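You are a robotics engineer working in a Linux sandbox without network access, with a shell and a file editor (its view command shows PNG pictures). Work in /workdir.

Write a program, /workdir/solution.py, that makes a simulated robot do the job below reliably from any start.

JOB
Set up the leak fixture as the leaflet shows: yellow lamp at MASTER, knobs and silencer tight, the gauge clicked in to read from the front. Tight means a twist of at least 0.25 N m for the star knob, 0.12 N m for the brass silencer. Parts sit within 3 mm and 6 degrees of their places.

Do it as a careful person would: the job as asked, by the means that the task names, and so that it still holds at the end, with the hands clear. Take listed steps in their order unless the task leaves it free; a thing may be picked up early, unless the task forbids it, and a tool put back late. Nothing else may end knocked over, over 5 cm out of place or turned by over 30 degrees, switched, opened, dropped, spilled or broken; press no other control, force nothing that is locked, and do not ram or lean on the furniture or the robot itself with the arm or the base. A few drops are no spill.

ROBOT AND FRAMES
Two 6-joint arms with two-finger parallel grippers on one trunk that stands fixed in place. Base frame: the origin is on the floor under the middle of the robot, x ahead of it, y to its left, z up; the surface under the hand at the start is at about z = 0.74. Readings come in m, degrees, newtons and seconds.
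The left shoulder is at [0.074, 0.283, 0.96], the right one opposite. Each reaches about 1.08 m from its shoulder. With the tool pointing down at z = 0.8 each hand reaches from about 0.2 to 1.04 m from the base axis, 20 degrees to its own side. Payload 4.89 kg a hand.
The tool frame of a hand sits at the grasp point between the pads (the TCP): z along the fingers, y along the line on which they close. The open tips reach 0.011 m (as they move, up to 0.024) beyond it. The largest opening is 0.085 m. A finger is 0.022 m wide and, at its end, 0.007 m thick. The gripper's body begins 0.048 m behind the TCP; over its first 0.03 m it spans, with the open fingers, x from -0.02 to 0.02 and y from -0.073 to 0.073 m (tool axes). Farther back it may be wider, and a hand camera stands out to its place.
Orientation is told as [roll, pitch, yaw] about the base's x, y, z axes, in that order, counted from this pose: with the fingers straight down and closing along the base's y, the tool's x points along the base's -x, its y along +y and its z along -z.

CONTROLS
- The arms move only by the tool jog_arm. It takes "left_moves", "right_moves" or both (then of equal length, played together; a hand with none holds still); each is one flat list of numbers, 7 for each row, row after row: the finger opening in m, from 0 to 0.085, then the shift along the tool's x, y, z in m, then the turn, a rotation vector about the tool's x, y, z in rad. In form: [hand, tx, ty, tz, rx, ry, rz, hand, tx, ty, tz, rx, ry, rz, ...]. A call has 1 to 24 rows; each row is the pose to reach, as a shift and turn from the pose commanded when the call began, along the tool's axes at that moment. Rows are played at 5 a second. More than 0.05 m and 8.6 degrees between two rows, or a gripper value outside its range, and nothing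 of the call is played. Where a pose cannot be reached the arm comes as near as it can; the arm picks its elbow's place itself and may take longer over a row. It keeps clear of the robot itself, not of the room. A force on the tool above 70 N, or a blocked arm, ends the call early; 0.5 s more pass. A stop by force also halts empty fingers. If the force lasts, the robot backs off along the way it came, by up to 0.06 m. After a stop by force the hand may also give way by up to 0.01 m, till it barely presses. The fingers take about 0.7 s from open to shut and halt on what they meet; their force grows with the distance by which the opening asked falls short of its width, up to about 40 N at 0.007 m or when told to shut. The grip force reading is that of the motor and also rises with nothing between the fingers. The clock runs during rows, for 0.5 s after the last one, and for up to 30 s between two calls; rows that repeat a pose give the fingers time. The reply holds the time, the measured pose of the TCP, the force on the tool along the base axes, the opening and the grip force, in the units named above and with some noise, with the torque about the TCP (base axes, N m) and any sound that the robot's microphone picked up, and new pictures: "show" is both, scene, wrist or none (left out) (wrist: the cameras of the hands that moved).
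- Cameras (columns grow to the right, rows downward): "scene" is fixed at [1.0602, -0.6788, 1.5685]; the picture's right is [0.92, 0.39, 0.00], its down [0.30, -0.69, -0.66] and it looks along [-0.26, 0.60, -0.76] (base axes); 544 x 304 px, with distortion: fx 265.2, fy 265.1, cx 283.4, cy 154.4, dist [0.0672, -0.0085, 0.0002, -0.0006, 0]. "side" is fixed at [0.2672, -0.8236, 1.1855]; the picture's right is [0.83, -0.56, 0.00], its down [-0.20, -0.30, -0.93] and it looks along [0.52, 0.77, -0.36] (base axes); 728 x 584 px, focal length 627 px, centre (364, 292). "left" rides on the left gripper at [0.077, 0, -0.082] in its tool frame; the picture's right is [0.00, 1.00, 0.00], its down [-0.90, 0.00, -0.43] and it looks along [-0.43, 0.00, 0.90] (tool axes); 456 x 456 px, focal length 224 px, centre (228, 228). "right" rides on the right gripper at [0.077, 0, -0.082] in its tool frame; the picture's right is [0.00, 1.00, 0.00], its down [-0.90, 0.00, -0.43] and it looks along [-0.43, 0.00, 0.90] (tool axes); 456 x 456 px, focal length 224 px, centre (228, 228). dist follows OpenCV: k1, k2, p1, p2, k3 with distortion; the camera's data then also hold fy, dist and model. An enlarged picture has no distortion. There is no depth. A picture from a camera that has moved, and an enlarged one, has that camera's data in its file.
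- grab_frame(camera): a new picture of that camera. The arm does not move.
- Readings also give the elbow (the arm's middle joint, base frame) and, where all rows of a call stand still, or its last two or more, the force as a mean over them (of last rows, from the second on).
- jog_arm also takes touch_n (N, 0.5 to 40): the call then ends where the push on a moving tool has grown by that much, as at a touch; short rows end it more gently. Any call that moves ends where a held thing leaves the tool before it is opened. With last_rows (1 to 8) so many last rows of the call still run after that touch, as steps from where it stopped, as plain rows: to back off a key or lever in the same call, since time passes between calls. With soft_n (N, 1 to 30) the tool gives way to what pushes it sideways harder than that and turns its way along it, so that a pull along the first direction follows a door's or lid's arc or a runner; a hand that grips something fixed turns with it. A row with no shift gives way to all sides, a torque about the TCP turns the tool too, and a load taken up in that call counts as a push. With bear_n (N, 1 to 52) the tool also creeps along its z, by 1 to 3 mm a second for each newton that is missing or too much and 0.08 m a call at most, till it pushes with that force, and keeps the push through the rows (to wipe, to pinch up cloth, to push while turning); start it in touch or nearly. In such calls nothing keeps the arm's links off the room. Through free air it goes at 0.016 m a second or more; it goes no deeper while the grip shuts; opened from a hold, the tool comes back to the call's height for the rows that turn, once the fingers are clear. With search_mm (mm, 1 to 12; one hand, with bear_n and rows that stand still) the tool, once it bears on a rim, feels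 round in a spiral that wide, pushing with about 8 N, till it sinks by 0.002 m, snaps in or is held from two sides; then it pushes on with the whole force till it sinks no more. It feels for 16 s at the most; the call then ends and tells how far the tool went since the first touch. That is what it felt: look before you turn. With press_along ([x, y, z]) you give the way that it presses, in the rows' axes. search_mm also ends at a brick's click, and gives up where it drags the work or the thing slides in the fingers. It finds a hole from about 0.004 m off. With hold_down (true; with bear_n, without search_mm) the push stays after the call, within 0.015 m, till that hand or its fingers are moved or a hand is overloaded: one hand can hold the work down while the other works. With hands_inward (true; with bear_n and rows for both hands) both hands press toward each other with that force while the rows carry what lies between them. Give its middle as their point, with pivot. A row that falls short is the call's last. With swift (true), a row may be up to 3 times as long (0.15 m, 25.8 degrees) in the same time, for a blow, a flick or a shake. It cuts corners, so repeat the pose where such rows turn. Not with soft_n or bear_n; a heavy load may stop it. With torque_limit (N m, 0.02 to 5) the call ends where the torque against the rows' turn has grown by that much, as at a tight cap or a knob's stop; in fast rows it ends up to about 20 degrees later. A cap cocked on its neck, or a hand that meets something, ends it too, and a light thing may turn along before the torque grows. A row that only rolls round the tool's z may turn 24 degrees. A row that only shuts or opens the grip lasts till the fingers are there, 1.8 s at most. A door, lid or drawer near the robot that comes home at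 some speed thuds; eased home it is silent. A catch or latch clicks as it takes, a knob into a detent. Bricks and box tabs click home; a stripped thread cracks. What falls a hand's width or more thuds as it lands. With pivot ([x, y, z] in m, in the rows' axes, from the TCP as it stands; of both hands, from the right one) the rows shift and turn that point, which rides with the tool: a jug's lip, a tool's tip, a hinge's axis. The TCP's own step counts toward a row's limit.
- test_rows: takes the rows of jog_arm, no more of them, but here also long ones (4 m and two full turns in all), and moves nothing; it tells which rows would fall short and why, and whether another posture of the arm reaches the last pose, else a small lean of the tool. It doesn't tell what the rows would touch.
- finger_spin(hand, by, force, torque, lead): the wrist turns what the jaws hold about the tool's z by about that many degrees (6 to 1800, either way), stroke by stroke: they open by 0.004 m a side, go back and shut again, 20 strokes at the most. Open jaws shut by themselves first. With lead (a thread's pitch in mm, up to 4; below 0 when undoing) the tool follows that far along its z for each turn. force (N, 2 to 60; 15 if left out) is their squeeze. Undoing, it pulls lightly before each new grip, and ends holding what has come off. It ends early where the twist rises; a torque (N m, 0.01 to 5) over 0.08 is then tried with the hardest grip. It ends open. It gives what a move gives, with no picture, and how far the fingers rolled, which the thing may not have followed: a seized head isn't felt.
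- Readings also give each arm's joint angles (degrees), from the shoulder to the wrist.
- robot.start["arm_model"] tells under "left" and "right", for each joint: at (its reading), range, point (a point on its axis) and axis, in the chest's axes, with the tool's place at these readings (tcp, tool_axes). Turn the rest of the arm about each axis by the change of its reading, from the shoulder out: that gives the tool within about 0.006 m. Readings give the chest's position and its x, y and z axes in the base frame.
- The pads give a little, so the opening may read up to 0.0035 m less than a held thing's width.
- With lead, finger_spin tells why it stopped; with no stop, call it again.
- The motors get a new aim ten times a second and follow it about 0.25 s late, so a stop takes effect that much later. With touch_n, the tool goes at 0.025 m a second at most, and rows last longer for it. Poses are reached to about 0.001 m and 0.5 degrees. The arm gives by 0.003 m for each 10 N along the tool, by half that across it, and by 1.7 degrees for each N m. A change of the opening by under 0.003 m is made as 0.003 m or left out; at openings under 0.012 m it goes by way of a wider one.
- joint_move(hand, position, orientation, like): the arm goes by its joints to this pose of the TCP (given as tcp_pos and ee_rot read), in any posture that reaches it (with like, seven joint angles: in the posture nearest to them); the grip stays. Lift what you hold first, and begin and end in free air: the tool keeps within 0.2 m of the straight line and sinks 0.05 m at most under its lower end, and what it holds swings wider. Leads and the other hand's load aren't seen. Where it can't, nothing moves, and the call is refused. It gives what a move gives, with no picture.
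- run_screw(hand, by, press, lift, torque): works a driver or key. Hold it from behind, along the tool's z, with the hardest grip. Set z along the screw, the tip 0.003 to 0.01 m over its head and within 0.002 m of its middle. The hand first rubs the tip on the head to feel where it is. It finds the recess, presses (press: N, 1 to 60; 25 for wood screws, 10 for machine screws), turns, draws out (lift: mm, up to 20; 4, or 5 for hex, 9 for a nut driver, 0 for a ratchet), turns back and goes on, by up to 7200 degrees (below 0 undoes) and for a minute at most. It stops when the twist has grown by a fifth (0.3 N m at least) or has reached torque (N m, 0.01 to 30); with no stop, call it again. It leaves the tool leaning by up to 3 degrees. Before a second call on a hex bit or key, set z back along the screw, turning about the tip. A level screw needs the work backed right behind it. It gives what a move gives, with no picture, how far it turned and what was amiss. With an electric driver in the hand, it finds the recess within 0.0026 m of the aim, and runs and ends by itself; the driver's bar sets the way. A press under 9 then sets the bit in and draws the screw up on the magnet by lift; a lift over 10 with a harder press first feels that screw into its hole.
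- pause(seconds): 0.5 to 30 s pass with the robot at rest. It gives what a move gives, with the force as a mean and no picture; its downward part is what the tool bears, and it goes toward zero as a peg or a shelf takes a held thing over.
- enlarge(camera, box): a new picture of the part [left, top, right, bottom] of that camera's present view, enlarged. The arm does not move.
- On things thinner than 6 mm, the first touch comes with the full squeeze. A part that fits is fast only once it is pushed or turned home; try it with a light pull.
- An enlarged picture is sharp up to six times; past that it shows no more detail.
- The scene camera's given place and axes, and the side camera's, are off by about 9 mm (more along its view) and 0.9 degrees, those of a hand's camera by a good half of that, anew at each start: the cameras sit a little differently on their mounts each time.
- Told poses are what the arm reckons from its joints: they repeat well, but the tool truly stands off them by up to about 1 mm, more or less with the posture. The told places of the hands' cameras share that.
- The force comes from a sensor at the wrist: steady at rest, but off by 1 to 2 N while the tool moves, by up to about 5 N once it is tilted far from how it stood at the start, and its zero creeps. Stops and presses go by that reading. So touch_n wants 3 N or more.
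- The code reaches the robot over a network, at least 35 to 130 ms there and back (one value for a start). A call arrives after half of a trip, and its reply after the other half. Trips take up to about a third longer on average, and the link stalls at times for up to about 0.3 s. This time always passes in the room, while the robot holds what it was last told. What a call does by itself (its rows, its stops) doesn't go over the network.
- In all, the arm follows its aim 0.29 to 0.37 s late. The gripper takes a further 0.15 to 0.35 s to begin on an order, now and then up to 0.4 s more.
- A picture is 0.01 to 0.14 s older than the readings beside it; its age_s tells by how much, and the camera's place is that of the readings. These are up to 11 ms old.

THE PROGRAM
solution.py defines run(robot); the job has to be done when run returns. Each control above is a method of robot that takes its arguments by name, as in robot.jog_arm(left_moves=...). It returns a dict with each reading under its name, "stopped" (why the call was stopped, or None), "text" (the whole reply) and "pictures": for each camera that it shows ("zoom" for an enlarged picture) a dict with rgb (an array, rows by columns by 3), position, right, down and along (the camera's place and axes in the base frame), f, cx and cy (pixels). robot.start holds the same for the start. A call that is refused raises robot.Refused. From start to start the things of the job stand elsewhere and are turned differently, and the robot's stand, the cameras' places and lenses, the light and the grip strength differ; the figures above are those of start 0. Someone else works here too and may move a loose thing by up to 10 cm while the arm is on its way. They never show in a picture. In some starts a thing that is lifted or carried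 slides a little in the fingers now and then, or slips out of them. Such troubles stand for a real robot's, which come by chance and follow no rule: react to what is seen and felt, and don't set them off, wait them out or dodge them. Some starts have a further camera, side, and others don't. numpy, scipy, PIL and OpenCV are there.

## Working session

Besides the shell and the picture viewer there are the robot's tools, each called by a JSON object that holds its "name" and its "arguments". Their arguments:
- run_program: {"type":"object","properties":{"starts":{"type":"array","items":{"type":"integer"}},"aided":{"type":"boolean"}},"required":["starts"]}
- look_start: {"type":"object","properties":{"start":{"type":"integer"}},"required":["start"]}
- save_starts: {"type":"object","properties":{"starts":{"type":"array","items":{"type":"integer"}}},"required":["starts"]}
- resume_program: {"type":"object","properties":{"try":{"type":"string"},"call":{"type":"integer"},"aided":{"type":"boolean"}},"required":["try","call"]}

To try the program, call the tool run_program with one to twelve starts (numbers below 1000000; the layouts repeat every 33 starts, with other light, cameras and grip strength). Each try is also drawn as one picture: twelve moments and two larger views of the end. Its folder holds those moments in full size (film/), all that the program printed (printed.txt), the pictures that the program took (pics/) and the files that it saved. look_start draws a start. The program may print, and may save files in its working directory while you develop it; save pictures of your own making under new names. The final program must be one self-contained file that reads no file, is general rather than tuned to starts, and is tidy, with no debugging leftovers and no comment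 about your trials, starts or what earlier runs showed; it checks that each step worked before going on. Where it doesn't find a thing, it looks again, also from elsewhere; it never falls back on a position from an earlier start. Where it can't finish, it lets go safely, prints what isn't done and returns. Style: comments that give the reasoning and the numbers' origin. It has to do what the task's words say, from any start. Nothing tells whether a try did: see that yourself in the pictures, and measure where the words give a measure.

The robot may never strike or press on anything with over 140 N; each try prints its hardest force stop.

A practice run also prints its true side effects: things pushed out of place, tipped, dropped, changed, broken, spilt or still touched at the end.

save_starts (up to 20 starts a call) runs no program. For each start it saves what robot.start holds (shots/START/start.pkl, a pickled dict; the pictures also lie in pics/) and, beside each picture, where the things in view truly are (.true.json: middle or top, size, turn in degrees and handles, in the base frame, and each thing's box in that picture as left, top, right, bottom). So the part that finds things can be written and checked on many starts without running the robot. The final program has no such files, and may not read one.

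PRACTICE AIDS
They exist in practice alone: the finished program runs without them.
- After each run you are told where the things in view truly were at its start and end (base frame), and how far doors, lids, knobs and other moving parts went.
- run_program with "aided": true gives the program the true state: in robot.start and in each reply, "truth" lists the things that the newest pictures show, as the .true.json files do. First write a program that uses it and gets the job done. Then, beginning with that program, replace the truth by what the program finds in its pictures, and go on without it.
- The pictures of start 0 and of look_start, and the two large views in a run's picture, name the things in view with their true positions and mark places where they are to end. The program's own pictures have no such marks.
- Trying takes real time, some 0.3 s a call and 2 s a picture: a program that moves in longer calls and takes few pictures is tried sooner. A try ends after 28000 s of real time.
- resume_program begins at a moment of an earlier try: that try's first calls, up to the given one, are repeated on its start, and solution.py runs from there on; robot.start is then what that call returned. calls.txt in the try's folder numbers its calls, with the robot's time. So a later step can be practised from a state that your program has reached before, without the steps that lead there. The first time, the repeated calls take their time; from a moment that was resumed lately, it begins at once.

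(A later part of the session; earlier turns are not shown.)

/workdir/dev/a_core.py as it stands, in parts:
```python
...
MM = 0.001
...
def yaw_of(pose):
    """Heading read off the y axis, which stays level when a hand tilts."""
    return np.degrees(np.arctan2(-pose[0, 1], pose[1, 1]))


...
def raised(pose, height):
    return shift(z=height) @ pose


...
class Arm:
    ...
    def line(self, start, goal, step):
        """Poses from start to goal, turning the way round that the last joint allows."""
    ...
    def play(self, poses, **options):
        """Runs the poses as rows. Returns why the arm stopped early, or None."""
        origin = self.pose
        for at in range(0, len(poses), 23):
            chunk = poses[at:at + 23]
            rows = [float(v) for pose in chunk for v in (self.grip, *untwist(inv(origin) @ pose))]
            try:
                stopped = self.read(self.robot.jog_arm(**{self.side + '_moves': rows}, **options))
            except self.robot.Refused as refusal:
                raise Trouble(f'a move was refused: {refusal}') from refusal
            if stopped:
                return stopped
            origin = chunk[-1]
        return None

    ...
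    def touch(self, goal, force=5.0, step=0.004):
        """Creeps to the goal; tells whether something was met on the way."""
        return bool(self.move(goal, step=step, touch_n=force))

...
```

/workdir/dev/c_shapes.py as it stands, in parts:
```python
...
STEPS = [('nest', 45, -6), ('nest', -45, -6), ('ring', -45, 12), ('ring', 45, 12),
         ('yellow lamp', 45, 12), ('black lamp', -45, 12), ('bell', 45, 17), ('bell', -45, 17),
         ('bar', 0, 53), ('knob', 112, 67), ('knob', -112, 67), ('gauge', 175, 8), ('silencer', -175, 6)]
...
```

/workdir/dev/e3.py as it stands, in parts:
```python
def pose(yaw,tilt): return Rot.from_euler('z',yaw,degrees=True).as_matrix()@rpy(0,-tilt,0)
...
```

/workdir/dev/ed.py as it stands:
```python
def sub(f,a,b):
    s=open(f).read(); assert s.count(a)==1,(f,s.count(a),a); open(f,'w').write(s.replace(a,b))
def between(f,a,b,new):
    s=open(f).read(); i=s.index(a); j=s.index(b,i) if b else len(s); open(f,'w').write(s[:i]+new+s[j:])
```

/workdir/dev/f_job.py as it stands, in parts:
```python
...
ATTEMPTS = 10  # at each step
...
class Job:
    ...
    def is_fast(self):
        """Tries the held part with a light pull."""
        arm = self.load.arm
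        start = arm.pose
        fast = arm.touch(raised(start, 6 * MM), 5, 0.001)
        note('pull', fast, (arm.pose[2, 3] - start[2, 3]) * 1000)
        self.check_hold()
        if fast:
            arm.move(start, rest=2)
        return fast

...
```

{"name": "run_program", "arguments": {"starts": [16,17,18,19], "aided": true}}

```text
start 16: the program ran to its end; ended at 435 s after 204 calls; force stops 0; side effects: none; picture: runs/025_start16/film.png
truly, at the start (base frame, m): nylon nest middle [0.789, 0.228, 0.755], turned 103.0 degrees; seal ring middle [0.75, -0.234, 0.754], turned -91.0 degrees; master marker lamp middle [0.783, 0.019, 0.753], turned -147.0 degrees; test bell middle [0.772, 0.367, 0.758], turned -104.0 degrees; nylon nest middle [0.675, 0.216, 0.755], turned -172.0 degrees; seal ring middle [0.748, -0.324, 0.754], turned -91.0 degrees; marker lamp middle [0.784, 0.106, 0.753], turned 16.0 degrees; test bell middle [0.654, 0.395, 0.758], turned -37.0 degrees; clamp bar middle [0.672, 0.037, 0.747], turned -116.0 degrees; star knob middle [0.834, -0.319, 0.752], turned -63.0 degrees; star knob middle [0.833, -0.216, 0.752], turned -87.0 degrees; pressure gauge middle [0.982, 0.43, 0.767], turned -38.0 degrees; brass silencer middle [0.962, 0.369, 0.773], turned -108.0 degrees; seal rest middle [0.749, -0.279, 0.746], turned -91.0 degrees
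truly, at the end (base frame, m): nylon nest middle [0.879, 0.078, 0.777], turned 62.0 degrees; seal ring middle [0.866, 0.072, 0.784], turned -77.0 degrees; master marker lamp middle [0.783, 0.019, 0.753], turned -147.0 degrees; test bell middle [0.772, 0.367, 0.758], turned -104.0 degrees; nylon nest middle [0.89, 0.005, 0.77], turned 157.0 degrees; seal ring middle [0.889, 0.005, 0.776], turned -53.0 degrees; marker lamp middle [0.784, 0.106, 0.753], turned 16.0 degrees; test bell middle [0.654, 0.395, 0.758], turned -37.0 degrees; clamp bar middle [0.672, 0.037, 0.747], turned -116.0 degrees; star knob middle [0.834, -0.319, 0.752], turned -63.0 degrees; star knob middle [0.833, -0.216, 0.752], turned -87.0 degrees; pressure gauge middle [0.982, 0.43, 0.767], turned -38.0 degrees; brass silencer middle [0.962, 0.369, 0.773], turned -108.0 degrees; seal rest middle [0.749, -0.279, 0.746], turned -91.0 degrees
86.  807.2] w=0.0 gf=29.9 F=[-0.6 -0.5  1.2] M=[ 0.09  0.   -0.01] stop=stopped in row 17 (left hand): the force on the tool changed by as much as was asked; the  heard=None
[284.1] dragged [-37.  -15.3   0. ] 
[288.0] check ring [ 1.6 -1.4  0.5] [0.6 0.8 0. ] 0.00 0 2.42 | truth-believed [-32.6 -12.3   7.7] yaw -71.0 tilt 46
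[302.5] inspect ring [0.8574 0.0769 0.7794] [0.8628 0.0773 0.752 ] -0.00 0.00 0.04 | truth-believed [-0.6  4.9  2.4] yaw -71.0 tilt 46
[315.7] hunt ring [0.8566 0.0761 0.765 ] [0.864 0.084 0.765] 
[324.6] examine ring [0.9 0.1 0.8] -163.50 46.81 0.91 [array([0.864, 0.09 , 0.765]), array([0.864, 0.074, 0.765])] | truth-believed [ 1.7  1.2 -0.7] yaw -71.0 tilt 46
[324.6] leg 10.58 left 20.75 18.18 False 
[339.0] hover ring [-0.2  0.1  0. ] 0.98 0.92 | truth-believed [ 1.7  1.2 -0.7] yaw -71.0 tilt 46
   [345.6] left p=[832.5  97.1 812.1] w=15.0 gf=0.0 F=[-1.1 -0.1  1.8] M=[ 0.07 -0.14  0.01] stop=stopped in row 15 (left hand): the force on the tool changed by as much as was asked; the  heard=None
ring: the fingers met something on the way down
[351.3] check ring [-0.6 -1.4 -0.8] [-1.8 -1.9  0. ] 0.00 0 2.26 | truth-believed [-27.6 -15.3   7.7] yaw -73.0 tilt 47
[354.6] hunt ring [0.8542 0.0799 0.765 ] [0.872 0.078 0.765] 
[363.7] examine ring [0.9 0.1 0.8] -142.77 47.38 0.90 [array([0.868, 0.086, 0.765]), array([0.87 , 0.072, 0.765])] | truth-believed [ 1.4  1.5 -0.9] yaw -73.0 tilt 47
[363.7] leg 10.56 left 16.66 19.73 False 
[377.5] hover ring [-0.2  0.4  0. ] 1.09 0.94 | truth-believed [ 1.4  1.5 -0.9] yaw -73.0 tilt 47
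   [384.3] left p=[838.7  94.1 813.5] w=14.3 gf=0.1 F=[-1.8  0.1  2.1] M=[ 0.   -0.2  -0.03] stop=stopped in row 15 (left hand): the force on the tool changed by as much as was asked; the  heard=None
ring: the fingers met something on the way down
[389.9] check ring [-0.8  0.3 -0.5] [ 0.  -1.8  0. ] 0.00 0 1.28 | truth-believed [-23.6 -19.3   7.7] yaw -76.0 tilt 48
[393.2] hunt ring [0.8594 0.0769 0.765 ] [0.876 0.076 0.765] 
[402.3] examine ring [0.9 0.1 0.8] -144.34 48.24 0.91 [array([0.874, 0.084, 0.765]), array([0.876, 0.068, 0.765])] | truth-believed [ 2.   0.9 -1.1] yaw -76.0 tilt 48
[402.3] leg 10.55 left 15.40 19.83 False 
[415.6] hover ring [-0.3  0.4  0. ] 0.91 0.94 | truth-believed [ 2.   0.9 -1.1] yaw -76.0 tilt 48
[423.7] holds 0.00 5.00 31.70 
ring: the fingers did not close on it
Stopped: the ring could not be fitted. Not done: ring, yellow lamp, black lamp, bell, bell, bar, knob, knob, gauge, silencer

start 17: the program ran to its end; ended at 1202 s after 602 calls; force stops 0; side effects: none; picture: runs/025_start17/film.png
truly, at the start (base frame, m): nylon nest middle [0.68, 0.353, 0.755], turned -135.0 degrees; seal ring middle [0.717, -0.324, 0.754], turned -103.0 degrees; master marker lamp middle [0.751, -0.202, 0.753], turned 31.0 degrees; test bell middle [0.714, 0.194, 0.758], turned 41.0 degrees; nylon nest middle [0.811, 0.178, 0.755], turned -173.0 degrees; seal ring middle [0.698, -0.412, 0.754], turned -103.0 degrees; marker lamp middle [0.775, 0.038, 0.753], turned -95.0 degrees; test bell middle [0.941, 0.277, 0.758], turned 23.0 degrees; clamp bar middle [0.567, -0.104, 0.747], turned -20.0 degrees; star knob middle [0.801, -0.321, 0.752], turned 172.0 degrees; star knob middle [0.869, -0.394, 0.752], turned 13.0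 degrees; pressure gauge middle [0.887, 0.417, 0.761], turned 83.0 degrees; brass silencer middle [0.812, 0.258, 0.773], turned -97.0 degrees; seal rest middle [0.708, -0.368, 0.746], turned -103.0 degrees; fittings holder middle [0.817, 0.294, 0.75], turned -97.0 degrees
truly, at the end (base frame, m): nylon nest middle [0.89, -0.005, 0.77], turned 170.0 degrees; seal ring middle [0.889, -0.004, 0.776], turned -71.0 degrees; master marker lamp middle [0.89, -0.005, 0.787], turned 55.0 degrees; test bell middle [0.891, -0.096, 0.797], turned 36.0 degrees; nylon nest middle [0.89, -0.095, 0.77], turned -160.0 degrees; seal ring middle [0.89, -0.096, 0.776], turned -32.0 degrees; marker lamp middle [0.891, -0.096, 0.787], turned -80.0 degrees; test bell middle [0.89, -0.004, 0.797], turned 97.0 degrees; clamp bar middle [0.89, -0.05, 0.822], turned -90.0 degrees; star knob middle [0.89, 0.062, 0.841], turned -9.0 degrees; star knob middle [0.89, -0.162, 0.841], turned -174.0 degrees; pressure gauge middle [0.89, 0.125, 0.791], turned -89.0 degrees; brass silencer middle [0.89, -0.225, 0.787], turned -61.0 degrees; seal rest middle [0.708, -0.368, 0.746], turned -103.0 degrees; fittings holder middle [0.817, 0.294, 0.75], turned -97.0 degrees
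by as much as was asked; the c heard=None
[1004.4] above its depth 9.60 
[1007.0] above its depth 1.60 
[1007.0] above its depth 1.60 
   [1009.0] left p=[890.1 125.2 811.5] w=41.3 gf=27.2 F=[-6.32 -0.8  13.74] M=[-0.03  0.13 -0.06] stop= heard=snap
[1015.9] check gauge [ 0.2 -1.2 -0.4] [-0.4  0.3  2. ] 0.93 0 1.10 | truth-believed [-0.6  0.1 -0.7] yaw -89.0 tilt 0
[1015.9] ===== silencer -175 
STATE 12 call 510
[1031.8] inspect silencer [0.814 0.258 0.754] [0.8133 0.2583 0.754 ] 22.12 0.00 0.87 | truth-believed [-2.  0.  0.] yaw -97.0 tilt 0
[1031.8] leg 12.85 right -103.88 40.00 False 
[1040.4] hover silencer [-1.3 -1.4  0. ] 0.58 1.00 | truth-believed [-1.3 -0.3  0. ] yaw -97.0 tilt 0
[1060.4] in hand silencer [-0.9  0.  -1.2] 0.20 1.00 0.98 | truth-believed [-0.9  2.  -0.8] yaw -65.0 tilt 1
[1062.6] in hand silencer [-0.2  0.1 -0.5] 0.33 1.00 0.26 | truth-believed [0.2 1.2 0.7] yaw -65.0 tilt 0
   [1065.6] right p=[ 894.3 -237.8  805.7] w=21.1 gf=28.9 F=[-1.8  0.9  1.4] M=[-0.35 -0.1   0.04] stop=stopped in row 5 (right hand): the force on the tool changed by as much as was asked; the  heard=None
[1065.6] above its depth -0.51 
[1065.6] above its depth -0.51 
   [1070.2] right p=[ 881.8 -235.   805.6] w=21.1 gf=28.7 F=[-6.5 -1.1  1.4] M=[-0.19 -0.05 -0.05] stop=stopped in row 7 (right hand): the force on the tool changed by as much as was asked; the  heard=None
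[1070.2] pull True 0.00 
[1075.0] turning right 10.00 132 84 
[1093.7] stroke 976.80 83.82 0.02 None 
[1101.0] stroke 892.88 83.59 0.02 None 
[1108.6] stroke 809.19 83.74 0.02 None 
[1115.9] stroke 725.35 83.74 -0.00 None 
[1123.2] stroke 641.51 83.69 0.02 None 
[1130.9] stroke 557.81 83.90 0.02 None 
[1138.2] stroke 473.90 83.94 0.01 None 
[1145.5] stroke 389.97 83.82 0.01 None 
[1153.1] stroke 306.14 83.90 -0.01 None 
[1160.2] stroke 222.24 83.89 0.02 None 
[1169.0] stroke 138.25 83.71 0.02 None 
   [1176.6] right p=[ 891.  -228.   801.8] w=21.1 gf=16.0 F=[-0.5  3.2  0.7] M=[-0.22 -0.01 -0.05] stop=stopped in row 5 (right hand): the torque grew by the amount asked; the commanded pose is  heard=None
[1176.6] stroke 54.55 25.22 -0.05 stopped in row 5 (right hand): the torque grew by the amount 
[1180.8] creep 27.89 0.22 
[1182.1] creep 30.59 0.22 
[1183.4] creep 33.59 0.19 
[1184.7] creep 36.64 0.19 
[1186.0] creep 39.54 0.20 
[1187.3] creep 42.92 0.17 
[1192.9] check silencer [-1.1  1.5 -0.9] [-0.2  0.  -0.8] 0.85 0 1.65 | truth-believed [-0.9  1.4 -0.5] yaw -61.0 tilt 0
The fixture is set up.

start 18: the program ran to its end; ended at 1289 s after 626 calls; force stops 0; side effects: none; picture: runs/025_start18/film.png
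truly, at the start (base frame, m): nylon nest middle [0.609, 0.16, 0.755], turned -131.0 degrees; seal ring middle [0.645, -0.237, 0.754], turned -54.0 degrees; master marker lamp middle [0.786, -0.147, 0.753], turned -17.0 degrees; test bell middle [0.915, 0.439, 0.758], turned 124.0 degrees; nylon nest middle [0.699, 0.158, 0.755], turned 91.0 degrees; seal ring middle [0.698, -0.309, 0.754], turned -54.0 degrees; marker lamp middle [0.787, 0.026, 0.753], turned -164.0 degrees; test bell middle [0.827, 0.259, 0.758], turned -53.0 degrees; clamp bar middle [0.622, -0.115, 0.747], turned 24.0 degrees; star knob middle [0.811, -0.337, 0.752], turned -96.0 degrees; star knob middle [0.885, -0.415, 0.752], turned -111.0 degrees; pressure gauge middle [0.897, 0.341, 0.761], turned 73.0 degrees; brass silencer middle [0.978, 0.263, 0.773], turned -85.0 degrees; seal rest middle [0.672, -0.273, 0.746], turned -54.0 degrees
truly, at the end (base frame, m): nylon nest middle [0.89, -0.005, 0.77], turned -132.0 degrees; seal ring middle [0.89, -0.006, 0.776], turned -31.0 degrees; master marker lamp middle [0.89, -0.006, 0.787], turned 1.0 degrees; test bell middle [0.89, -0.005, 0.797], turned 142.0 degrees; nylon nest middle [0.89, -0.095, 0.77], turned 97.0 degrees; seal ring middle [0.89, -0.096, 0.776], turned -32.0 degrees; marker lamp middle [0.89, -0.096, 0.787], turned -152.0 degrees; test bell middle [0.89, -0.094, 0.797], turned -114.0 degrees; clamp bar middle [0.891, -0.05, 0.822], turned 90.0 degrees; star knob middle [0.89, 0.062, 0.841], turned 89.0 degrees; star knob middle [0.89, -0.162, 0.841], turned 56.0 degrees; pressure gauge middle [0.89, 0.125, 0.791], turned -89.0 degrees; brass silencer middle [0.89, -0.225, 0.787], turned -12.0 degrees; seal rest middle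 [0.672, -0.273, 0.746], turned -54.0 degrees
uth-believed [-0.3  0.2 -0.6] yaw -106.0 tilt 0
   [1112.2] left p=[6.589e+02 6.000e-01 7.730e+02] w=21.1 gf=36.6 F=[0.9 0.5 0.9] M=[-0.07  0.13  0.01] stop=stopped in row 8 (left hand): the force on the tool changed by as much as was asked; the c heard=None
[1129.4] inspect silencer [0.6602 0.     0.74  ] [ 0.6605 -0.0002  0.74  ] 13.12 0.00 0.86 | truth-believed [-0.1 -0.1 -0. ] yaw -107.0 tilt 0
[1129.4] leg 6.65 right 25.12 0.00 False 
[1133.3] hover silencer [-0.5  0.1  0. ] -0.12 0.95 | truth-believed [-0.5  0.2  0. ] yaw -107.0 tilt 0
[1150.5] in hand silencer [-0.3  0.2 -1.2] 0.82 0.97 0.88 | truth-believed [ 0.2 -0.1 -0.1] yaw -12.0 tilt 1
   [1155.1] right p=[ 890.1 -225.1  803.4] w=21.1 gf=36.9 F=[ 1.  -0.2  0.4] M=[-0.01  0.13  0.  ] stop=stopped in row 5 (right hand): the force on the tool changed by as much as was asked; the  heard=None
[1155.1] above its depth -0.08 
[1155.1] above its depth -0.08 
   [1159.5] right p=[ 890.1 -225.   803.2] w=21.1 gf=36.5 F=[ 0.2 -0.4 -1.3] M=[0.02 0.15 0.  ] stop=stopped in row 5 (right hand): the force on the tool changed by as much as was asked; the  heard=None
[1159.5] pull True 0.00 
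[1163.9] turning right 20.00 312 96 
[1177.7] stroke 976.80 95.97 0.06 None 
[1184.7] stroke 880.83 96.34 0.08 None 
[1192.6] stroke 783.96 96.21 0.09 None 
[1200.0] stroke 687.55 95.91 0.08 None 
[1207.2] stroke 591.64 96.20 0.09 None 
[1214.8] stroke 495.44 95.97 0.07 None 
[1221.9] stroke 399.47 96.14 0.07 None 
[1229.3] stroke 303.23 96.04 0.09 None 
[1237.1] stroke 207.19 96.41 0.07 None 
[1246.5] stroke 110.79 96.11 0.11 None 
   [1256.1] right p=[ 888.4 -226.3  801.9] w=21.1 gf=17.8 F=[ 0.3 -0.6  0.5] M=[ 0.06  0.07 -0.03] stop=stopped in row 13 (right hand): the torque grew by the amount asked; the commanded pose is heard=None
[1256.1] stroke 14.68 94.41 -0.03 stopped in row 13 (right hand): the torque grew by the amoun 
   [1262.3] right p=[ 891.8 -227.7  802.3] w=21.1 gf=36.3 F=[1.9 1.5 1.4] M=[-0.09  0.05 -0.16] stop=stopped in row 3 (right hand): the torque grew by the amount asked; the commanded pose is  heard=None
[1262.3] stroke -79.72 11.31 -0.15 stopped in row 3 (right hand): the torque grew by the amount 
[1267.0] creep 13.01 0.44 
[1268.3] creep 16.18 0.42 
[1269.6] creep 19.11 0.37 
[1271.0] creep 22.14 0.39 
[1272.3] creep 25.14 0.31 
[1273.6] creep 28.38 0.21 
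[1279.5] check silencer [-0.1  1.5  0.3] [ 0.9  0.5 -7.9] 0.76 0 1.33 | truth-believed [-0.4  0.5 -0.4] yaw -12.0 tilt 0
The fixture is set up.

start 19: the program ran to its end; ended at 1073 s after 558 calls; force stops 0; side effects: none; picture: runs/025_start19/film.png
truly, at the start (base frame, m): nylon nest middle [0.599, 0.3, 0.755], turned -154.0 degrees; seal ring middle [0.654, -0.286, 0.754], turned -68.0 degrees; master marker lamp middle [0.764, -0.186, 0.753], turned 80.0 degrees; test bell middle [0.783, 0.258, 0.758], turned 26.0 degrees; nylon nest middle [0.738, 0.167, 0.755], turned -87.0 degrees; seal ring middle [0.688, -0.37, 0.754], turned -68.0 degrees; marker lamp middle [0.75, -0.023, 0.753], turned -175.0 degrees; test bell middle [1.01, 0.373, 0.758], turned -106.0 degrees; clamp bar middle [0.592, -0.117, 0.747], turned 149.0 degrees; star knob middle [0.854, -0.312, 0.752], turned 27.0 degrees; star knob middle [1.033, -0.392, 0.752], turned -101.0 degrees; pressure gauge middle [0.919, 0.289, 0.767], turned -10.0 degrees; brass silencer middle [0.93, 0.226, 0.773], turned -80.0 degrees; seal rest middle [0.671, -0.328, 0.746], turned -68.0 degrees
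truly, at the end (base frame, m): nylon nest middle [0.89, -0.005, 0.77], turned 152.0 degrees; seal ring middle [0.89, -0.006, 0.776], turned -56.0 degrees; master marker lamp middle [0.89, -0.006, 0.787], turned 104.0 degrees; test bell middle [0.89, -0.095, 0.797], turned -2.0 degrees; nylon nest middle [0.89, -0.095, 0.77], turned -74.0 degrees; seal ring middle [0.89, -0.095, 0.776], turned -45.0 degrees; marker lamp middle [0.891, -0.095, 0.787], turned -157.0 degrees; test bell middle [0.89, -0.005, 0.797], turned -160.0 degrees; clamp bar middle [0.89, -0.05, 0.822], turned -90.0 degrees; star knob middle [0.89, 0.062, 0.841], turned -112.0 degrees; star knob middle [0.89, -0.162, 0.841], turned 55.0 degrees; pressure gauge middle [0.89, 0.125, 0.791], turned -89.0 degrees; brass silencer middle [0.89, -0.225, 0.787], turned -8.0 degrees; seal rest middle [0.671, -0.328, 0.746], turned -68.0 degrees
d=None
[995.2] stroke 688.51 96.27 0.06 stopped in row 5 (right hand): the torque grew by the amount 
   [1002.0] right p=[ 887.9 -226.5  803.7] w=21.1 gf=19.7 F=[ 0.5  0.4 -0.6] M=[0.12 0.14 0.06] stop=stopped in row 5 (right hand): the torque grew by the amount asked; the commanded pose is  heard=None
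[1002.0] stroke 592.30 95.94 0.06 stopped in row 5 (right hand): the torque grew by the amount 
   [1009.0] right p=[ 887.7 -226.4  803. ] w=21.1 gf=19.8 F=[ 0.3  0.1 -0.2] M=[0.08 0.21 0.05] stop=stopped in row 5 (right hand): the torque grew by the amount asked; the commanded pose is  heard=None
[1009.0] stroke 496.46 96.04 0.05 stopped in row 5 (right hand): the torque grew by the amount 
   [1015.9] right p=[ 887.4 -226.6  803. ] w=21.1 gf=24.0 F=[ 0.2 -0.3 -0.2] M=[0.15 0.15 0.07] stop=stopped in row 5 (right hand): the torque grew by the amount asked; the commanded pose is  heard=None
[1015.9] stroke 400.42 96.27 0.07 stopped in row 5 (right hand): the torque grew by the amount 
   [1022.9] right p=[ 887.7 -226.5  802.6] w=21.6 gf=23.8 F=[ 0.7 -0.4 -0.3] M=[0.22 0.18 0.09] stop=stopped in row 5 (right hand): the torque grew by the amount asked; the commanded pose is  heard=None
[1022.9] stroke 304.25 95.71 0.09 stopped in row 5 (right hand): the torque grew by the amount 
   [1030.0] right p=[ 887.8 -226.2  802.3] w=21.6 gf=23.7 F=[ 0.3  0.2 -0.4] M=[0.14 0.11 0.06] stop=stopped in row 5 (right hand): the torque grew by the amount asked; the commanded pose is  heard=None
[1030.0] stroke 208.54 96.17 0.06 stopped in row 5 (right hand): the torque grew by the amount 
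   [1038.7] right p=[ 887.7 -227.2  801.4] w=21.1 gf=23.3 F=[ 0.4 -1.6  0. ] M=[0.09 0.12 0.03] stop=stopped in row 12 (right hand): the torque grew by the amount asked; the commanded pose is heard=None
[1038.7] stroke 112.36 83.21 0.03 stopped in row 12 (right hand): the torque grew by the amoun 
   [1046.0] right p=[ 889.  -227.4  801.9] w=21.1 gf=20.2 F=[1.8 0.3 0.4] M=[ 0.03  0.01 -0.07] stop=stopped in row 10 (right hand): the torque grew by the amount asked; the commanded pose is heard=None
[1046.0] stroke 29.16 60.44 -0.07 stopped in row 10 (right hand): the torque grew by the amoun 
[1050.4] creep 62.74 0.20 
[1051.7] creep 65.78 0.21 
[1053.0] creep 68.98 0.19 
[1054.2] creep 71.61 0.44 
[1055.6] creep 74.65 0.44 
[1056.9] creep 77.41 0.44 
[1062.3] check silencer [ 0.5 -0.2  1.4] [-0.2 -0.1 -7.3] 0.70 0 0.75 | truth-believed [-0.1  0.4 -0.1] yaw -8.0 tilt 0
The fixture is set up.
```

```bash
cd /workdir; sed -n '/===== nest 45/,/dragged/p' runs/025_start16/printed.txt | cut -c1-200
```

```text
[62.9] ===== nest 45 
STATE 0 call 34
[76.3] inspect nest [0.784 0.224 0.74 ] [0.7884 0.2272 0.74  ] -0.00 0.00 0.99 | truth-believed [5.  4.  0.2] yaw 103.0 tilt 0
[76.3] leg 6.17 left -6.00 0.00 False 
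[79.7] hover nest [-0.3  0.2  0. ] 0.00 0.99 | truth-believed [0.6 0.8 0.2] yaw 103.0 tilt 0
[93.8] in hand nest [ 1.  -1.  -2.1] 0.71 1.00 0.82 | truth-believed [ 1.1  0.1 -0.4] yaw 66.0 tilt 0
   [98.3] left p=[888.5  94.1 788.1] w=57.7 gf=38.0 F=[-0.3  0.3  0.3] M=[ 0.15 -0.07  0.  ] stop=stopped in row 5 (left hand): the force on the tool changed by as much as was asked; the c heard=None
[98.3] above its depth 5.06 
[100.9] above its depth 1.56 
[100.9] above its depth 1.56 
[106.3] check nest [ 0.8 -0.7 -1.6] [-1.7 -1.4  0. ] 1.00 0 0.86 | truth-believed [ 1.4  1.7 -0.6] yaw 66.0 tilt 0
[106.3] ===== nest -45 
STATE 1 call 55
[110.5] inspect nest [0.672 0.212 0.74 ] [0.674  0.2145 0.74  ] -0.00 0.00 1.00 | truth-believed [3.  4.  0.2] yaw -172.0 tilt 0
[110.5] leg 7.44 left -6.00 10.00 False 
[114.0] hover nest [-0.4  0.3  0. ] 0.00 0.98 | truth-believed [1.  1.5 0.2] yaw -172.0 tilt 0
[128.3] in hand nest [ 0.8 -0.8 -1.3] 1.03 0.97 0.70 | truth-believed [1.3 0.9 0.3] yaw 157.0 tilt 0
   [132.9] left p=[888.8   4.  789.2] w=57.0 gf=39.0 F=[-0.1  0.2  0.9] M=[0.09 0.   0.03] stop=stopped in row 6 (left hand): the force on the tool changed by as much as was asked; the c heard=None
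[132.9] above its depth 4.55 
[135.6] above its depth 0.35 
[135.6] above its depth 0.35 
[140.8] check nest [ 0.3 -0.2 -1.9] [0.3 1.1 0. ] 0.99 0 1.23 | truth-believed [ 1.5  1.7 -0.6] yaw 157.0 tilt 0
[140.8] ===== ring -45 
STATE 2 call 75
[152.8] inspect ring [ 0.748 -0.324  0.752] [ 0.7475 -0.3248  0.752 ] -0.00 0.00 0.91 | truth-believed [ 0.  -0.  -0.5] yaw -91.0 tilt 0
[152.8] leg 10.11 right -18.00 30.00 False 
[157.5] hover ring [ 0.5 -0.6  0. ] 0.00 0.99 | truth-believed [ 0.5  0.8 -0.5] yaw -91.0 tilt 0
[176.7] in hand ring [-1.   0.8  1.6] 4.07 0.99 2.78 | truth-believed [-1.8  1.1  1.1] yaw -55.0 tilt 4
[179.0] in hand ring [-0.2  0.4  0.5] 0.15 0.99 0.66 | truth-believed [-0.7  0.7  0.2] yaw -53.0 tilt 0
   [183.9] right p=[877.2  25.8 811.3] w=4.6 gf=35.0 F=[0.8 1.2 2.7] M=[-0.13  0.14  0.02] stop=stopped in row 7 (right hand): the force on the tool changed by as much as was asked; the  heard=None
[183.9] above its depth -2.13 
[183.9] above its depth -2.13 
[195.9] pressed -1.13 
[199.6] check ring [ 0.4  0.3 -1.6] [ 0.4 -0.2 -0. ] 0.74 0 0.65 | truth-believed [-1.   0.8 -1.3] yaw -53.0 tilt 0
[199.6] ===== ring 45 
STATE 3 call 104
[203.9] inspect ring [ 0.75  -0.236  0.752] [ 0.7496 -0.2347  0.752 ] -0.00 0.00 0.80 | truth-believed [ 0.   2.  -0.5] yaw -91.0 tilt 0
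[203.9] leg 10.06 right 6.00 30.00 False 
[208.5] hover ring [ 1.4 -0.2  0. ] -0.00 0.95 | truth-believed [ 0.4  0.7 -0.5] yaw -91.0 tilt 0
[224.3] in hand ring [-2.6 -0.4  1.8] 4.07 1.00 2.76 | truth-believed [-3.3  0.2  2. ] yaw -66.0 tilt 4
   [226.1] right p=[872.4 111.7 825.3] w=0.0 gf=28.3 F=[0.7 2.4 0.1] M=[-0.3   0.1  -0.06] stop=stopped in row 6 (right hand): the held thing left the tool; the commanded pose is now the heard=None
ring: stopped in row 6 (right hand): the held thing left the tool; the commanded pose is now the measured one
[229.4] holds 0.00 5.00 27.90 
[236.2] check ring [4.9 3.  0.5] [ 0.9 -3.7  0. ] 0.32 0 5.47 | truth-believed [-6.  -6.2  4.7] yaw -74.0 tilt 27
[251.2] inspect ring [0.8903 0.0946 0.74  ] [0.889  0.0879 0.752 ] -0.00 0.00 0.33 | truth-believed [-6.3 -6.6 39.5] yaw -74.0 tilt 27
[254.8] hunt ring [0.8903 0.0946 0.765 ] [0.894 0.09  0.765] 
[263.6] examine ring [0.9 0.1 0.8] 91.09 27.68 0.94 [array([0.892, 0.096, 0.765]), array([0.892, 0.084, 0.765])] | truth-believed [1.5 1.2 0.4] yaw -74.0 tilt 27
   [279.8] left p=[880.   86.  807.2] w=0.0 gf=29.9 F=[-0.6 -0.5  1.2] M=[ 0.09  0.   -0.01] stop=stopped in row 17 (left hand): the force on the tool changed by as much as was asked; the  heard=None
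[284.1] dragged [-37.  -15.3   0. ] 
```

```bash
cd /workdir; dev/odd runs/025_start1[789] | cut -c1-170
```

```text
#### runs/025_start17
[28.2] plate left [ 0.8904 -0.0501  0.7627] -0.10 [-1.4 -1.5 -7.2 -2.3  0.4  2.9] 1.24 0.80
[56.8] plate right [ 0.8908 -0.0514  0.7625] 0.04 [-1.   2.   7.1 -1.3 -8.5  9.3] 1.28 0.66
   [294.4] right p=[784.  -56.2 798.5] w=0.0 gf=21.9 F=[-0.2  0.   0.5] M=[ 0.    0.   -0.03] stop=stopped in row 8 (right hand): the held thing left the tool; the comman
black lamp: stopped in row 8 (right hand): the held thing left the tool; the commanded pose is now the measured one
[297.7] holds 0.00 37.00 22.00
[303.3] moved black lamp [ 0.7841 -0.0563  0.74  ] [ 0.774 -0.024  0.74 ] 0.00 1.25
   [364.2] left p=[899.2  64.5 880.8] w=23.7 gf=2.3 F=[ 0.2 -1.  -0.5] M=[0.13 0.03 0.02] stop=stopped in row 15 (left hand): the held thing left the tool; the commanded 
bell: stopped in row 15 (left hand): the held thing left the tool; the commanded pose is now the measured one
[368.5] holds 0.00 58.00 23.30
[375.9] inspect bell [0.8996 0.0648 0.74  ] [0.9039 0.0605 0.74  ] -0.00 0.00 0.06 | truth-believed [178.4 126.2   0. ] yaw 143.0 tilt 180
[378.8] hunt bell [0.8996 0.0648 0.765 ] [1.078 0.19  0.765]
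[386.2] examine bell [1.1 0.2 0.8] 44.88 179.75 0.72 [array([1.074, 0.194, 0.765]), array([1.076, 0.198, 0.765])] | truth-believed [-1.3  0.1 -0. ] yaw 143.0 tilt 180
[386.2] leg 25.32 left -27.12 45.24 True
[394.5] hover bell [ 0.5 -0.1  0. ] -0.01 0.58 | truth-believed [-1.3  0.1 -0. ] yaw 143.0 tilt 180
[414.0] in hand bell [-0.1  3.4  0.2] 82.07 0.66 8.20 | truth-believed [-0.9 -1.   1.7] yaw -2.0 tilt 90
[416.4] in hand bell [-0.1 -1.9  0. ] 93.40 0.80 4.18 | truth-believed [-0.3 -4.3  2.1] yaw 62.0 tilt 98
[418.6] in hand bell [-0.1  2.   0.1] 86.53 0.64 4.17 | truth-believed [-0.9 -2.   1.7] yaw 46.0 tilt 94
[437.9] hunt bell [ 0.6598 -0.0005  0.765 ] [0.666 0.002 0.765]
[455.3] examine bell [ 0.7 -0.   0.8] 89.76 90.31 0.60 [array([0.662, 0.012, 0.765]), array([ 0.666, -0.004,  0.765 | truth-believed [-1.3  0.3 -0.1] yaw 0.0 tilt 90
[464.6] hover bell [ 0.9 -1.1  0. ] 0.17 0.91 | truth-believed [-1.3  0.3 -0.1] yaw 0.0 tilt 90
[484.2] in hand bell [ 0.2 -2.2 -1.6] 0.11 0.99 2.77 | truth-believed [ 0.2 -1.2 -1.3] yaw 97.0 tilt 0
[574.7] in hand bar [-0.1 -0.6  1.1] 1.69 0.72 3.93 | truth-believed [-0.3  0.7 -0.7] yaw -90.0 tilt 1
[599.8] hover knob [0. 0. 0.] 0.00 0.00 | truth-believed [-8.5 71.6  0. ] yaw -176.0 tilt 0
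knob: it is not where it was seen
[605.7] moved knob [ 0.8015 -0.3216  0.74  ] [ 0.79  -0.252  0.74 ] 0.00 1.03
[642.8] turning left 10.00 54 156
[759.1] creep 52.50 0.10
[760.4] creep 55.68 0.13
[761.7] creep 58.50 0.09
[763.0] creep 61.58 0.23
[764.4] creep 64.40 0.10
[765.7] creep 67.40 0.17
[767.0] creep 70.22 0.48
[768.3] creep 73.14 0.26
[769.6] creep 76.06 0.41
[771.0] creep 78.86 0.57
[772.3] creep 81.64 0.69
[773.6] creep 85.04 0.39
[774.9] creep 87.96 0.40
[824.4] turning right 0.00 90 168
[940.6] creep 10.14 0.25
[941.9] creep 12.74 0.24
[943.2] creep 15.94 0.25
[944.6] creep 18.74 0.37
[945.9] creep 22.04 0.22
[947.2] creep 25.04 0.16
[948.5] creep 27.84 0.31
[949.8] creep 30.84 0.32
[951.3] creep 33.54 0.41
[952.9] creep 36.54 0.36
[954.2] creep 39.24 0.43
[955.5] creep 42.44 0.61
[956.9] creep 45.34 0.54
[997.7] in hand gauge [ 0.6 -1.4 -0.4] 0.83 0.74 1.53 | truth-believed [-0.5  0.1 -0.2] yaw -89.0 tilt 0
[1075.0] turning right 10.00 132 84
[1180.8] creep 27.89 0.22
[1182.1] creep 30.59 0.22
[1183.4] creep 33.59 0.19
[1184.7] creep 36.64 0.19
[1186.0] creep 39.54 0.20
[1187.3] creep 42.92 0.17
The fixture is set up.
#### runs/025_start18
[29.9] plate left [ 0.891  -0.0491  0.7631] -0.16 [ 6.3 -4.8  6.7 -3.3  0.4 10.7] 1.28 0.58
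[59.8] plate right [ 0.8904 -0.0505  0.7624] 0.01 [  1.4  -3.2 -12.1   6.9  -6.2  -2.9] 1.35 0.80
[436.3] in hand bar [-0.5  0.6  0.1] 0.73 0.62 2.53 | truth-believed [-0.3 -0.5 -0.9] yaw 89.0 tilt 0
[438.6] in hand bar [0.3 0.6 0.6] 0.45 0.66 1.54 | truth-believed [ 0.9 -1.2 -0.8] yaw 90.0 tilt 0
[494.5] turning left 10.00 54 156
knob: a move was refused: row 1 steps farther than a row can; nothing moved
[676.9] turning left 10.00 54 156
[764.4] creep 2.59 0.49
[765.8] creep 5.31 0.76
[767.1] creep 8.21 0.81
[768.4] creep 11.31 0.75
[769.8] creep 14.01 0.92
[771.1] creep 16.89 0.78
[823.5] turning right 0.00 90 168
[971.0] creep 125.90 0.25
[972.3] creep 129.00 0.32
[973.8] creep 131.90 0.40
[975.1] creep 134.90 0.29
[976.6] creep 138.00 0.41
[978.0] creep 140.80 0.43
[979.3] creep 143.60 0.71
[980.7] creep 146.00 0.64
[982.0] creep 149.30 0.60
   [1039.6] left p=[889.4 123.4 812.8] w=41.6 gf=35.7 F=[-0.46  0.36  6.57] M=[-0.07  0.26 -0.01] stop=stopped in row 4 (left hand): it sank and bears again, or is held f
[1049.4] pull False 0.00
gauge: it did not click in
[1086.2] leg 14.10 left -1.88 10.00 True
[1163.9] turning right 20.00 312 96
[1267.0] creep 13.01 0.44
[1268.3] creep 16.18 0.42
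[1269.6] creep 19.11 0.37
[1271.0] creep 22.14 0.39
[1272.3] creep 25.14 0.31
[1273.6] creep 28.38 0.21
The fixture is set up.
#### runs/025_start19
[29.4] plate left [ 0.8904 -0.0496  0.7626] -0.09 [  0.5  -2.3  -2.4   4.2 -10.2   4.6] 1.23 0.64
[58.0] plate right [ 0.8902 -0.0504  0.7621] -0.03 [-3.6 -6.  10.7  9.7 -7.6  6.5] 1.24 0.82
[77.8] hover nest [-0.   0.4  0. ] 0.00 0.16 | truth-believed [86.4 -2.8  0.2] yaw -161.0 tilt 0
nest: it is not where it was seen
[83.6] moved nest [0.5996 0.3008 0.74  ] [0.686 0.298 0.74 ] 0.00 1.04
[480.6] in hand knob [-0.7 -0.4 -1.3] 0.85 0.88 1.83 | truth-believed [-0.5 -1.5 -1.1] yaw 126.0 tilt 0
[495.7] turning left 10.00 54 156
[632.2] creep 4.09 0.33
[633.4] creep 6.69 0.29
[634.7] creep 9.79 0.30
[636.0] creep 12.49 0.55
[637.2] creep 15.79 0.25
[638.6] creep 18.61 0.32
[639.9] creep 21.61 0.41
[641.2] creep 24.51 0.54
[642.5] creep 27.11 0.61
[643.7] creep 30.21 0.56
[645.0] creep 33.03 0.46
[698.4] turning right 0.00 90 168
[809.2] creep 66.47 0.08
[810.5] creep 69.47 0.04
[811.8] creep 72.27 0.40
[813.1] creep 75.37 0.28
[814.4] creep 78.47 0.42
[815.6] creep 81.37 0.15
[816.9] creep 84.47 0.49
[818.2] creep 87.17 0.26
[819.4] creep 90.07 0.32
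[821.6] creep 93.47 0.14
[822.9] creep 95.87 0.50
[824.1] creep 98.87 0.65
[825.4] creep 102.17 0.53
[882.7] leg 12.92 left -2.99 0.00 True
[945.1] in hand silencer [-0.5 -1.6 -4.9] 0.75 0.73 5.18 | truth-believed [ 0.  -0.8 -5.3] yaw -8.0 tilt 2
[960.5] turning right 20.00 312 96
[1050.4] creep 62.74 0.20
[1051.7] creep 65.78 0.21
[1053.0] creep 68.98 0.19
[1054.2] creep 71.61 0.44
[1055.6] creep 74.65 0.44
[1056.9] creep 77.41 0.44
The fixture is set up.
```

```bash
cd /workdir; grep -B12 -A22 "a move was refused" runs/025_start18/printed.txt | cut -c1-200; grep -B14 -A16 "did not click" runs/025_start18/printed.txt | cut -c1-200
```

```text
[533.4] stroke 1297.63 156.28 0.02 None 
[542.4] stroke 1141.25 156.02 0.06 None 
[551.8] stroke 985.21 156.30 0.05 None 
[561.0] stroke 828.93 155.90 0.05 None 
[570.9] stroke 673.03 155.64 0.05 None 
[579.6] stroke 517.39 156.16 0.06 None 
[588.4] stroke 361.23 155.86 0.05 None 
[600.2] stroke 205.37 155.84 0.03 None 
[611.5] stroke 49.52 156.36 0.05 None 
[622.5] stroke -106.84 155.92 0.05 None 
[634.9] stroke -262.86 156.24 0.05 None 
[646.6] stroke -419.11 156.71 0.07 None 
knob: a move was refused: row 1 steps farther than a row can; nothing moved
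[659.2] check knob [-0.4 -0.7  2.2] [-0.5 -0.2 -0.5] 0.94 0 0.96 | truth-believed [-1.3 -0.9  1.9] yaw 89.0 tilt 0
[659.2] leg 7.53 left -12.70 10.00 False 
[664.3] hover knob [ 0.8 -0.9  0. ] 0.01 0.80 | truth-believed [-1.3 -0.9  1.9] yaw 89.0 tilt 0
   [672.5] left p=[890.3  62.  864.6] w=36.0 gf=36.4 F=[0.7 0.8 0.5] M=[-0.09  0.25 -0.03] stop=stopped in row 6 (left hand): the force on the tool changed by as much as was asked; the c heard=None
[672.5] pull True 0.00 
[676.9] turning left 10.00 54 156 
[690.4] stroke 1610.40 156.16 0.05 None 
[699.2] stroke 1454.14 156.03 0.04 None 
[708.2] stroke 1298.11 156.28 0.03 None 
[716.9] stroke 1141.73 155.94 0.06 None 
[726.0] stroke 985.81 156.03 0.04 None 
[734.8] stroke 829.68 156.18 0.04 None 
[743.9] stroke 673.41 156.06 0.07 None 
   [752.8] left p=[890.1  63.1 864.5] w=36.0 gf=18.1 F=[-3.1  4.   1.2] M=[-0.05 -0.12 -0.41] stop=stopped in row 8 (left hand): the torque grew by the amount asked; the commanded pose is n heard=None
[752.8] stroke 517.33 143.31 -0.41 stopped in row 8 (left hand): the torque grew by the amount  
   [759.4] left p=[890.5  62.4 864.8] w=36.5 gf=18.1 F=[1.8 2.  0.4] M=[-0.03  0.06 -0.23] stop=stopped in row 2 (left hand): the torque grew by the amount asked; the commanded pose is n heard=None
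[759.4] stroke 375.12 1.17 -0.23 stopped in row 2 (left hand): the torque grew by the amount  
[764.4] creep 2.59 0.49 
[765.8] creep 5.31 0.76 
[767.1] creep 8.21 0.81 
[768.4] creep 11.31 0.75 
[769.8] creep 14.01 0.92 
[987.3] check knob [ 0.2  0.4 -0.2] [ 0.3  0.  26. ] 0.90 0 0.46 | truth-believed [-0.4  0.5 -0.4] yaw 56.0 tilt 0
[987.3] ===== gauge 175 
STATE 11 call 472
[998.1] inspect gauge [0.902 0.344 0.746] [0.8981 0.341  0.74  ] 163.00 0.00 0.99 | truth-believed [-5. -3. -6.] yaw 73.0 tilt 0
[998.1] leg 6.83 left 43.00 0.00 False 
[1004.2] hover gauge [0.3 0.3 0. ] 0.00 1.00 | truth-believed [-1.1 -0.   0. ] yaw 73.0 tilt 0
[1022.3] in hand gauge [0.5 1.  0.1] 0.42 0.74 1.09 | truth-believed [ 0.6  0.7 -0.1] yaw -89.0 tilt 0
[1024.6] in hand gauge [ 0.2 -0.4  0. ] 0.44 0.74 0.39 | truth-believed [-0.  -0.1  0.2] yaw -89.0 tilt 0
   [1029.4] left p=[890.5 124.8 826.3] w=41.6 gf=36.7 F=[-0.1 -0.3  0. ] M=[-0.07  0.07  0.02] stop=stopped in row 6 (left hand): the force on the tool changed by as much as was asked; the c heard=Non
[1029.4] above its depth 9.21 
[1032.1] above its depth 3.41 
   [1039.6] left p=[889.4 123.4 812.8] w=41.6 gf=35.7 F=[-0.46  0.36  6.57] M=[-0.07  0.26 -0.01] stop=stopped in row 4 (left hand): it sank and bears again, or is held from two sides; the comm heard=
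[1040.8] above its depth -4.29 
[1049.4] pull False 0.00 
gauge: it did not click in
   [1051.8] left p=[889.  123.4 812.4] w=41.3 gf=36.6 F=[-1.4 -0.2 -2.9] M=[ 0.09  0.02 -0.02] stop=stopped in row 9 (left hand): the force on the tool changed by as much as was asked; the c heard=Non
[1060.3] check gauge [-0.7 -0.9 -1.2] [-0.3 -0.1  1. ] 0.95 0 0.61 | truth-believed [-1.5 -0.9 -1.1] yaw -89.0 tilt 0
[1060.3] leg 6.61 left -65.16 0.00 False 
[1064.8] hover gauge [-0.6  0.   0. ] -0.00 0.97 | truth-believed [-1.5 -0.9 -1.1] yaw -89.0 tilt 0
   [1075.4] left p=[890.1 125.5 814.3] w=41.9 gf=36.2 F=[ 0.8  0.4 -0.4] M=[-0.1   0.13  0.02] stop=stopped in row 5 (left hand): the force on the tool changed by as much as was asked; the c heard=Non
[1075.4] pull True 0.00 
[1082.1] check gauge [-0.1 -0.7 -1.1] [-0.2 -0.4  1. ] 0.97 0 0.68 | truth-believed [-1.5 -0.9 -1.1] yaw -89.0 tilt 0
[1082.1] ===== silencer -175 
STATE 12 call 519
[1086.2] inspect silencer [0.982 0.264 0.754] [0.98   0.2632 0.754 ] 34.12 0.00 0.87 | truth-believed [-4. -1.  0.] yaw -85.0 tilt 0
[1086.2] leg 14.10 left -1.88 10.00 True 
[1089.8] hover silencer [-0.4 -0.1  0. ] -0.15 0.91 | truth-believed [-2.  -0.2  0. ] yaw -85.0 tilt 0
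[1106.8] in hand silencer [ 0.5  0.1 -0.4] 0.07 1.00 0.35 | truth-believed [-0.3  0.2 -0.6] yaw -106.0 tilt 0
   [1112.2] left p=[6.589e+02 6.000e-01 7.730e+02] w=21.1 gf=36.6 F=[0.9 0.5 0.9] M=[-0.07  0.13  0.01] stop=stopped in row 8 (left hand): the force on the tool changed by as much as was asked; the c 
[1129.4] inspect silencer [0.6602 0.     0.74  ] [ 0.6605 -0.0002  0.74  ] 13.12 0.00 0.86 | truth-believed [-0.1 -0.1 -0. ] yaw -107.0 tilt 0
[1129.4] leg 6.65 right 25.12 0.00 False 
```

```bash
cd /workdir; grep "1039.6" runs/025_start18/printed.txt; grep "STATE 9" runs/025_start18/printed.txt; for r in runs/0{16,20,25}_*; do echo -n "$r: "; python3 - $r <<'P'
import sys,re
out=[];cur=None
for l in open(sys.argv[1]+'/printed.txt'):
    w=l.split()
    if len(w)>1 and w[1]=='turning': cur=[w[2],w[3],w[5],0,0]; out.append(cur)
    if len(w)>1 and w[1]=='stroke': cur[3]+=float(w[3]); cur[4]+=1
print(' | '.join(f'{c[0]} t{c[1][:2]} span {c[2]} sum {c[3]:.0f}' for c in out))
P
done
cd dev; python3 - <<'E'
from ed import *
sub('a_core.py','''        origin = self.pose
        for at in range(0, len(poses), 23):''','''        origin = self.pose
        if not options.get('swift'):  # the hand may stand a little off the first row's start
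            poses = self.line(origin, poses[0], 0.048)[:-1] + poses
        for at in range(0, len(poses), 23):''')
sub('f_job.py',"fast = arm.touch(raised(start, 6 * MM), 5, 0.001)","fast = arm.touch(raised(start, 12 * MM), 5, 0.001)")
E
cat > r.py <<'E'
RESUME=('025_start18',9); ATTEMPTS=1; del STEPS[10:]
_sg=Arm.set_grip; _t=Job.tighten; ON=[0]
def sg(self,o):
    def show(tag):
        if ON[0]:
            self.robot.grab_frame(camera=self.side)
            t=min([t for t in TRUTH[0] if t['name']=='star knob'],key=lambda t:np.linalg.norm(t['centre']-self.pose[:3,3]))
            print(tag,t['yaw'],t['centre'],'hand',round(yaw_of(self.pose)),round(self.width*1000,1))
    show('before')
    r=_sg(self,o); show('after %d'%(o*1000)); return r
def tg(self,*a): ON[0]=1; _t(self,*a)
Arm.set_grip=sg; Job.tighten=tg
E
./mk r.py
```

```text
   [1039.6] left p=[889.4 123.4 812.8] w=41.6 gf=35.7 F=[-0.46  0.36  6.57] M=[-0.07  0.26 -0.01] stop=stopped in row 4 (left hand): it sank and bears again, or is held from two sides; the comm heard=snap
STATE 9 call 233
runs/016_start1: left t30 span 132 sum 1643 | right t0. span 168 sum 1601 | right t10 span 84 sum 1011
runs/016_start3: 
runs/020_start15: left t30 span 132 sum 1610 | right t0. span 168 sum 1590 | right t10 span 84 sum 967
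runs/020_start5: left t0. span 168 sum 1595 | right t0. span 168 sum 1598 | right t20 span 96 sum 1028
runs/020_start6: left t10 span 156 sum 1595 | right t0. span 168 sum 1790 | right t10 span 84 sum 1021
runs/020_start7: left t10 span 156 sum 1651 | right t0. span 168 sum 1592 | right t20 span 96 sum 1070
runs/025_start16: 
runs/025_start17: left t10 span 156 sum 1609 | right t0. span 168 sum 1681 | right t10 span 84 sum 947
runs/025_start18: left t10 span 156 sum 2186 | left t10 span 156 sum 1237 | right t0. span 168 sum 2139 | right t20 span 96 sum 1067
runs/025_start19: left t10 span 156 sum 1869 | right t0. span 168 sum 1744 | right t20 span 96 sum 1008
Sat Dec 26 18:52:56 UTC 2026
```

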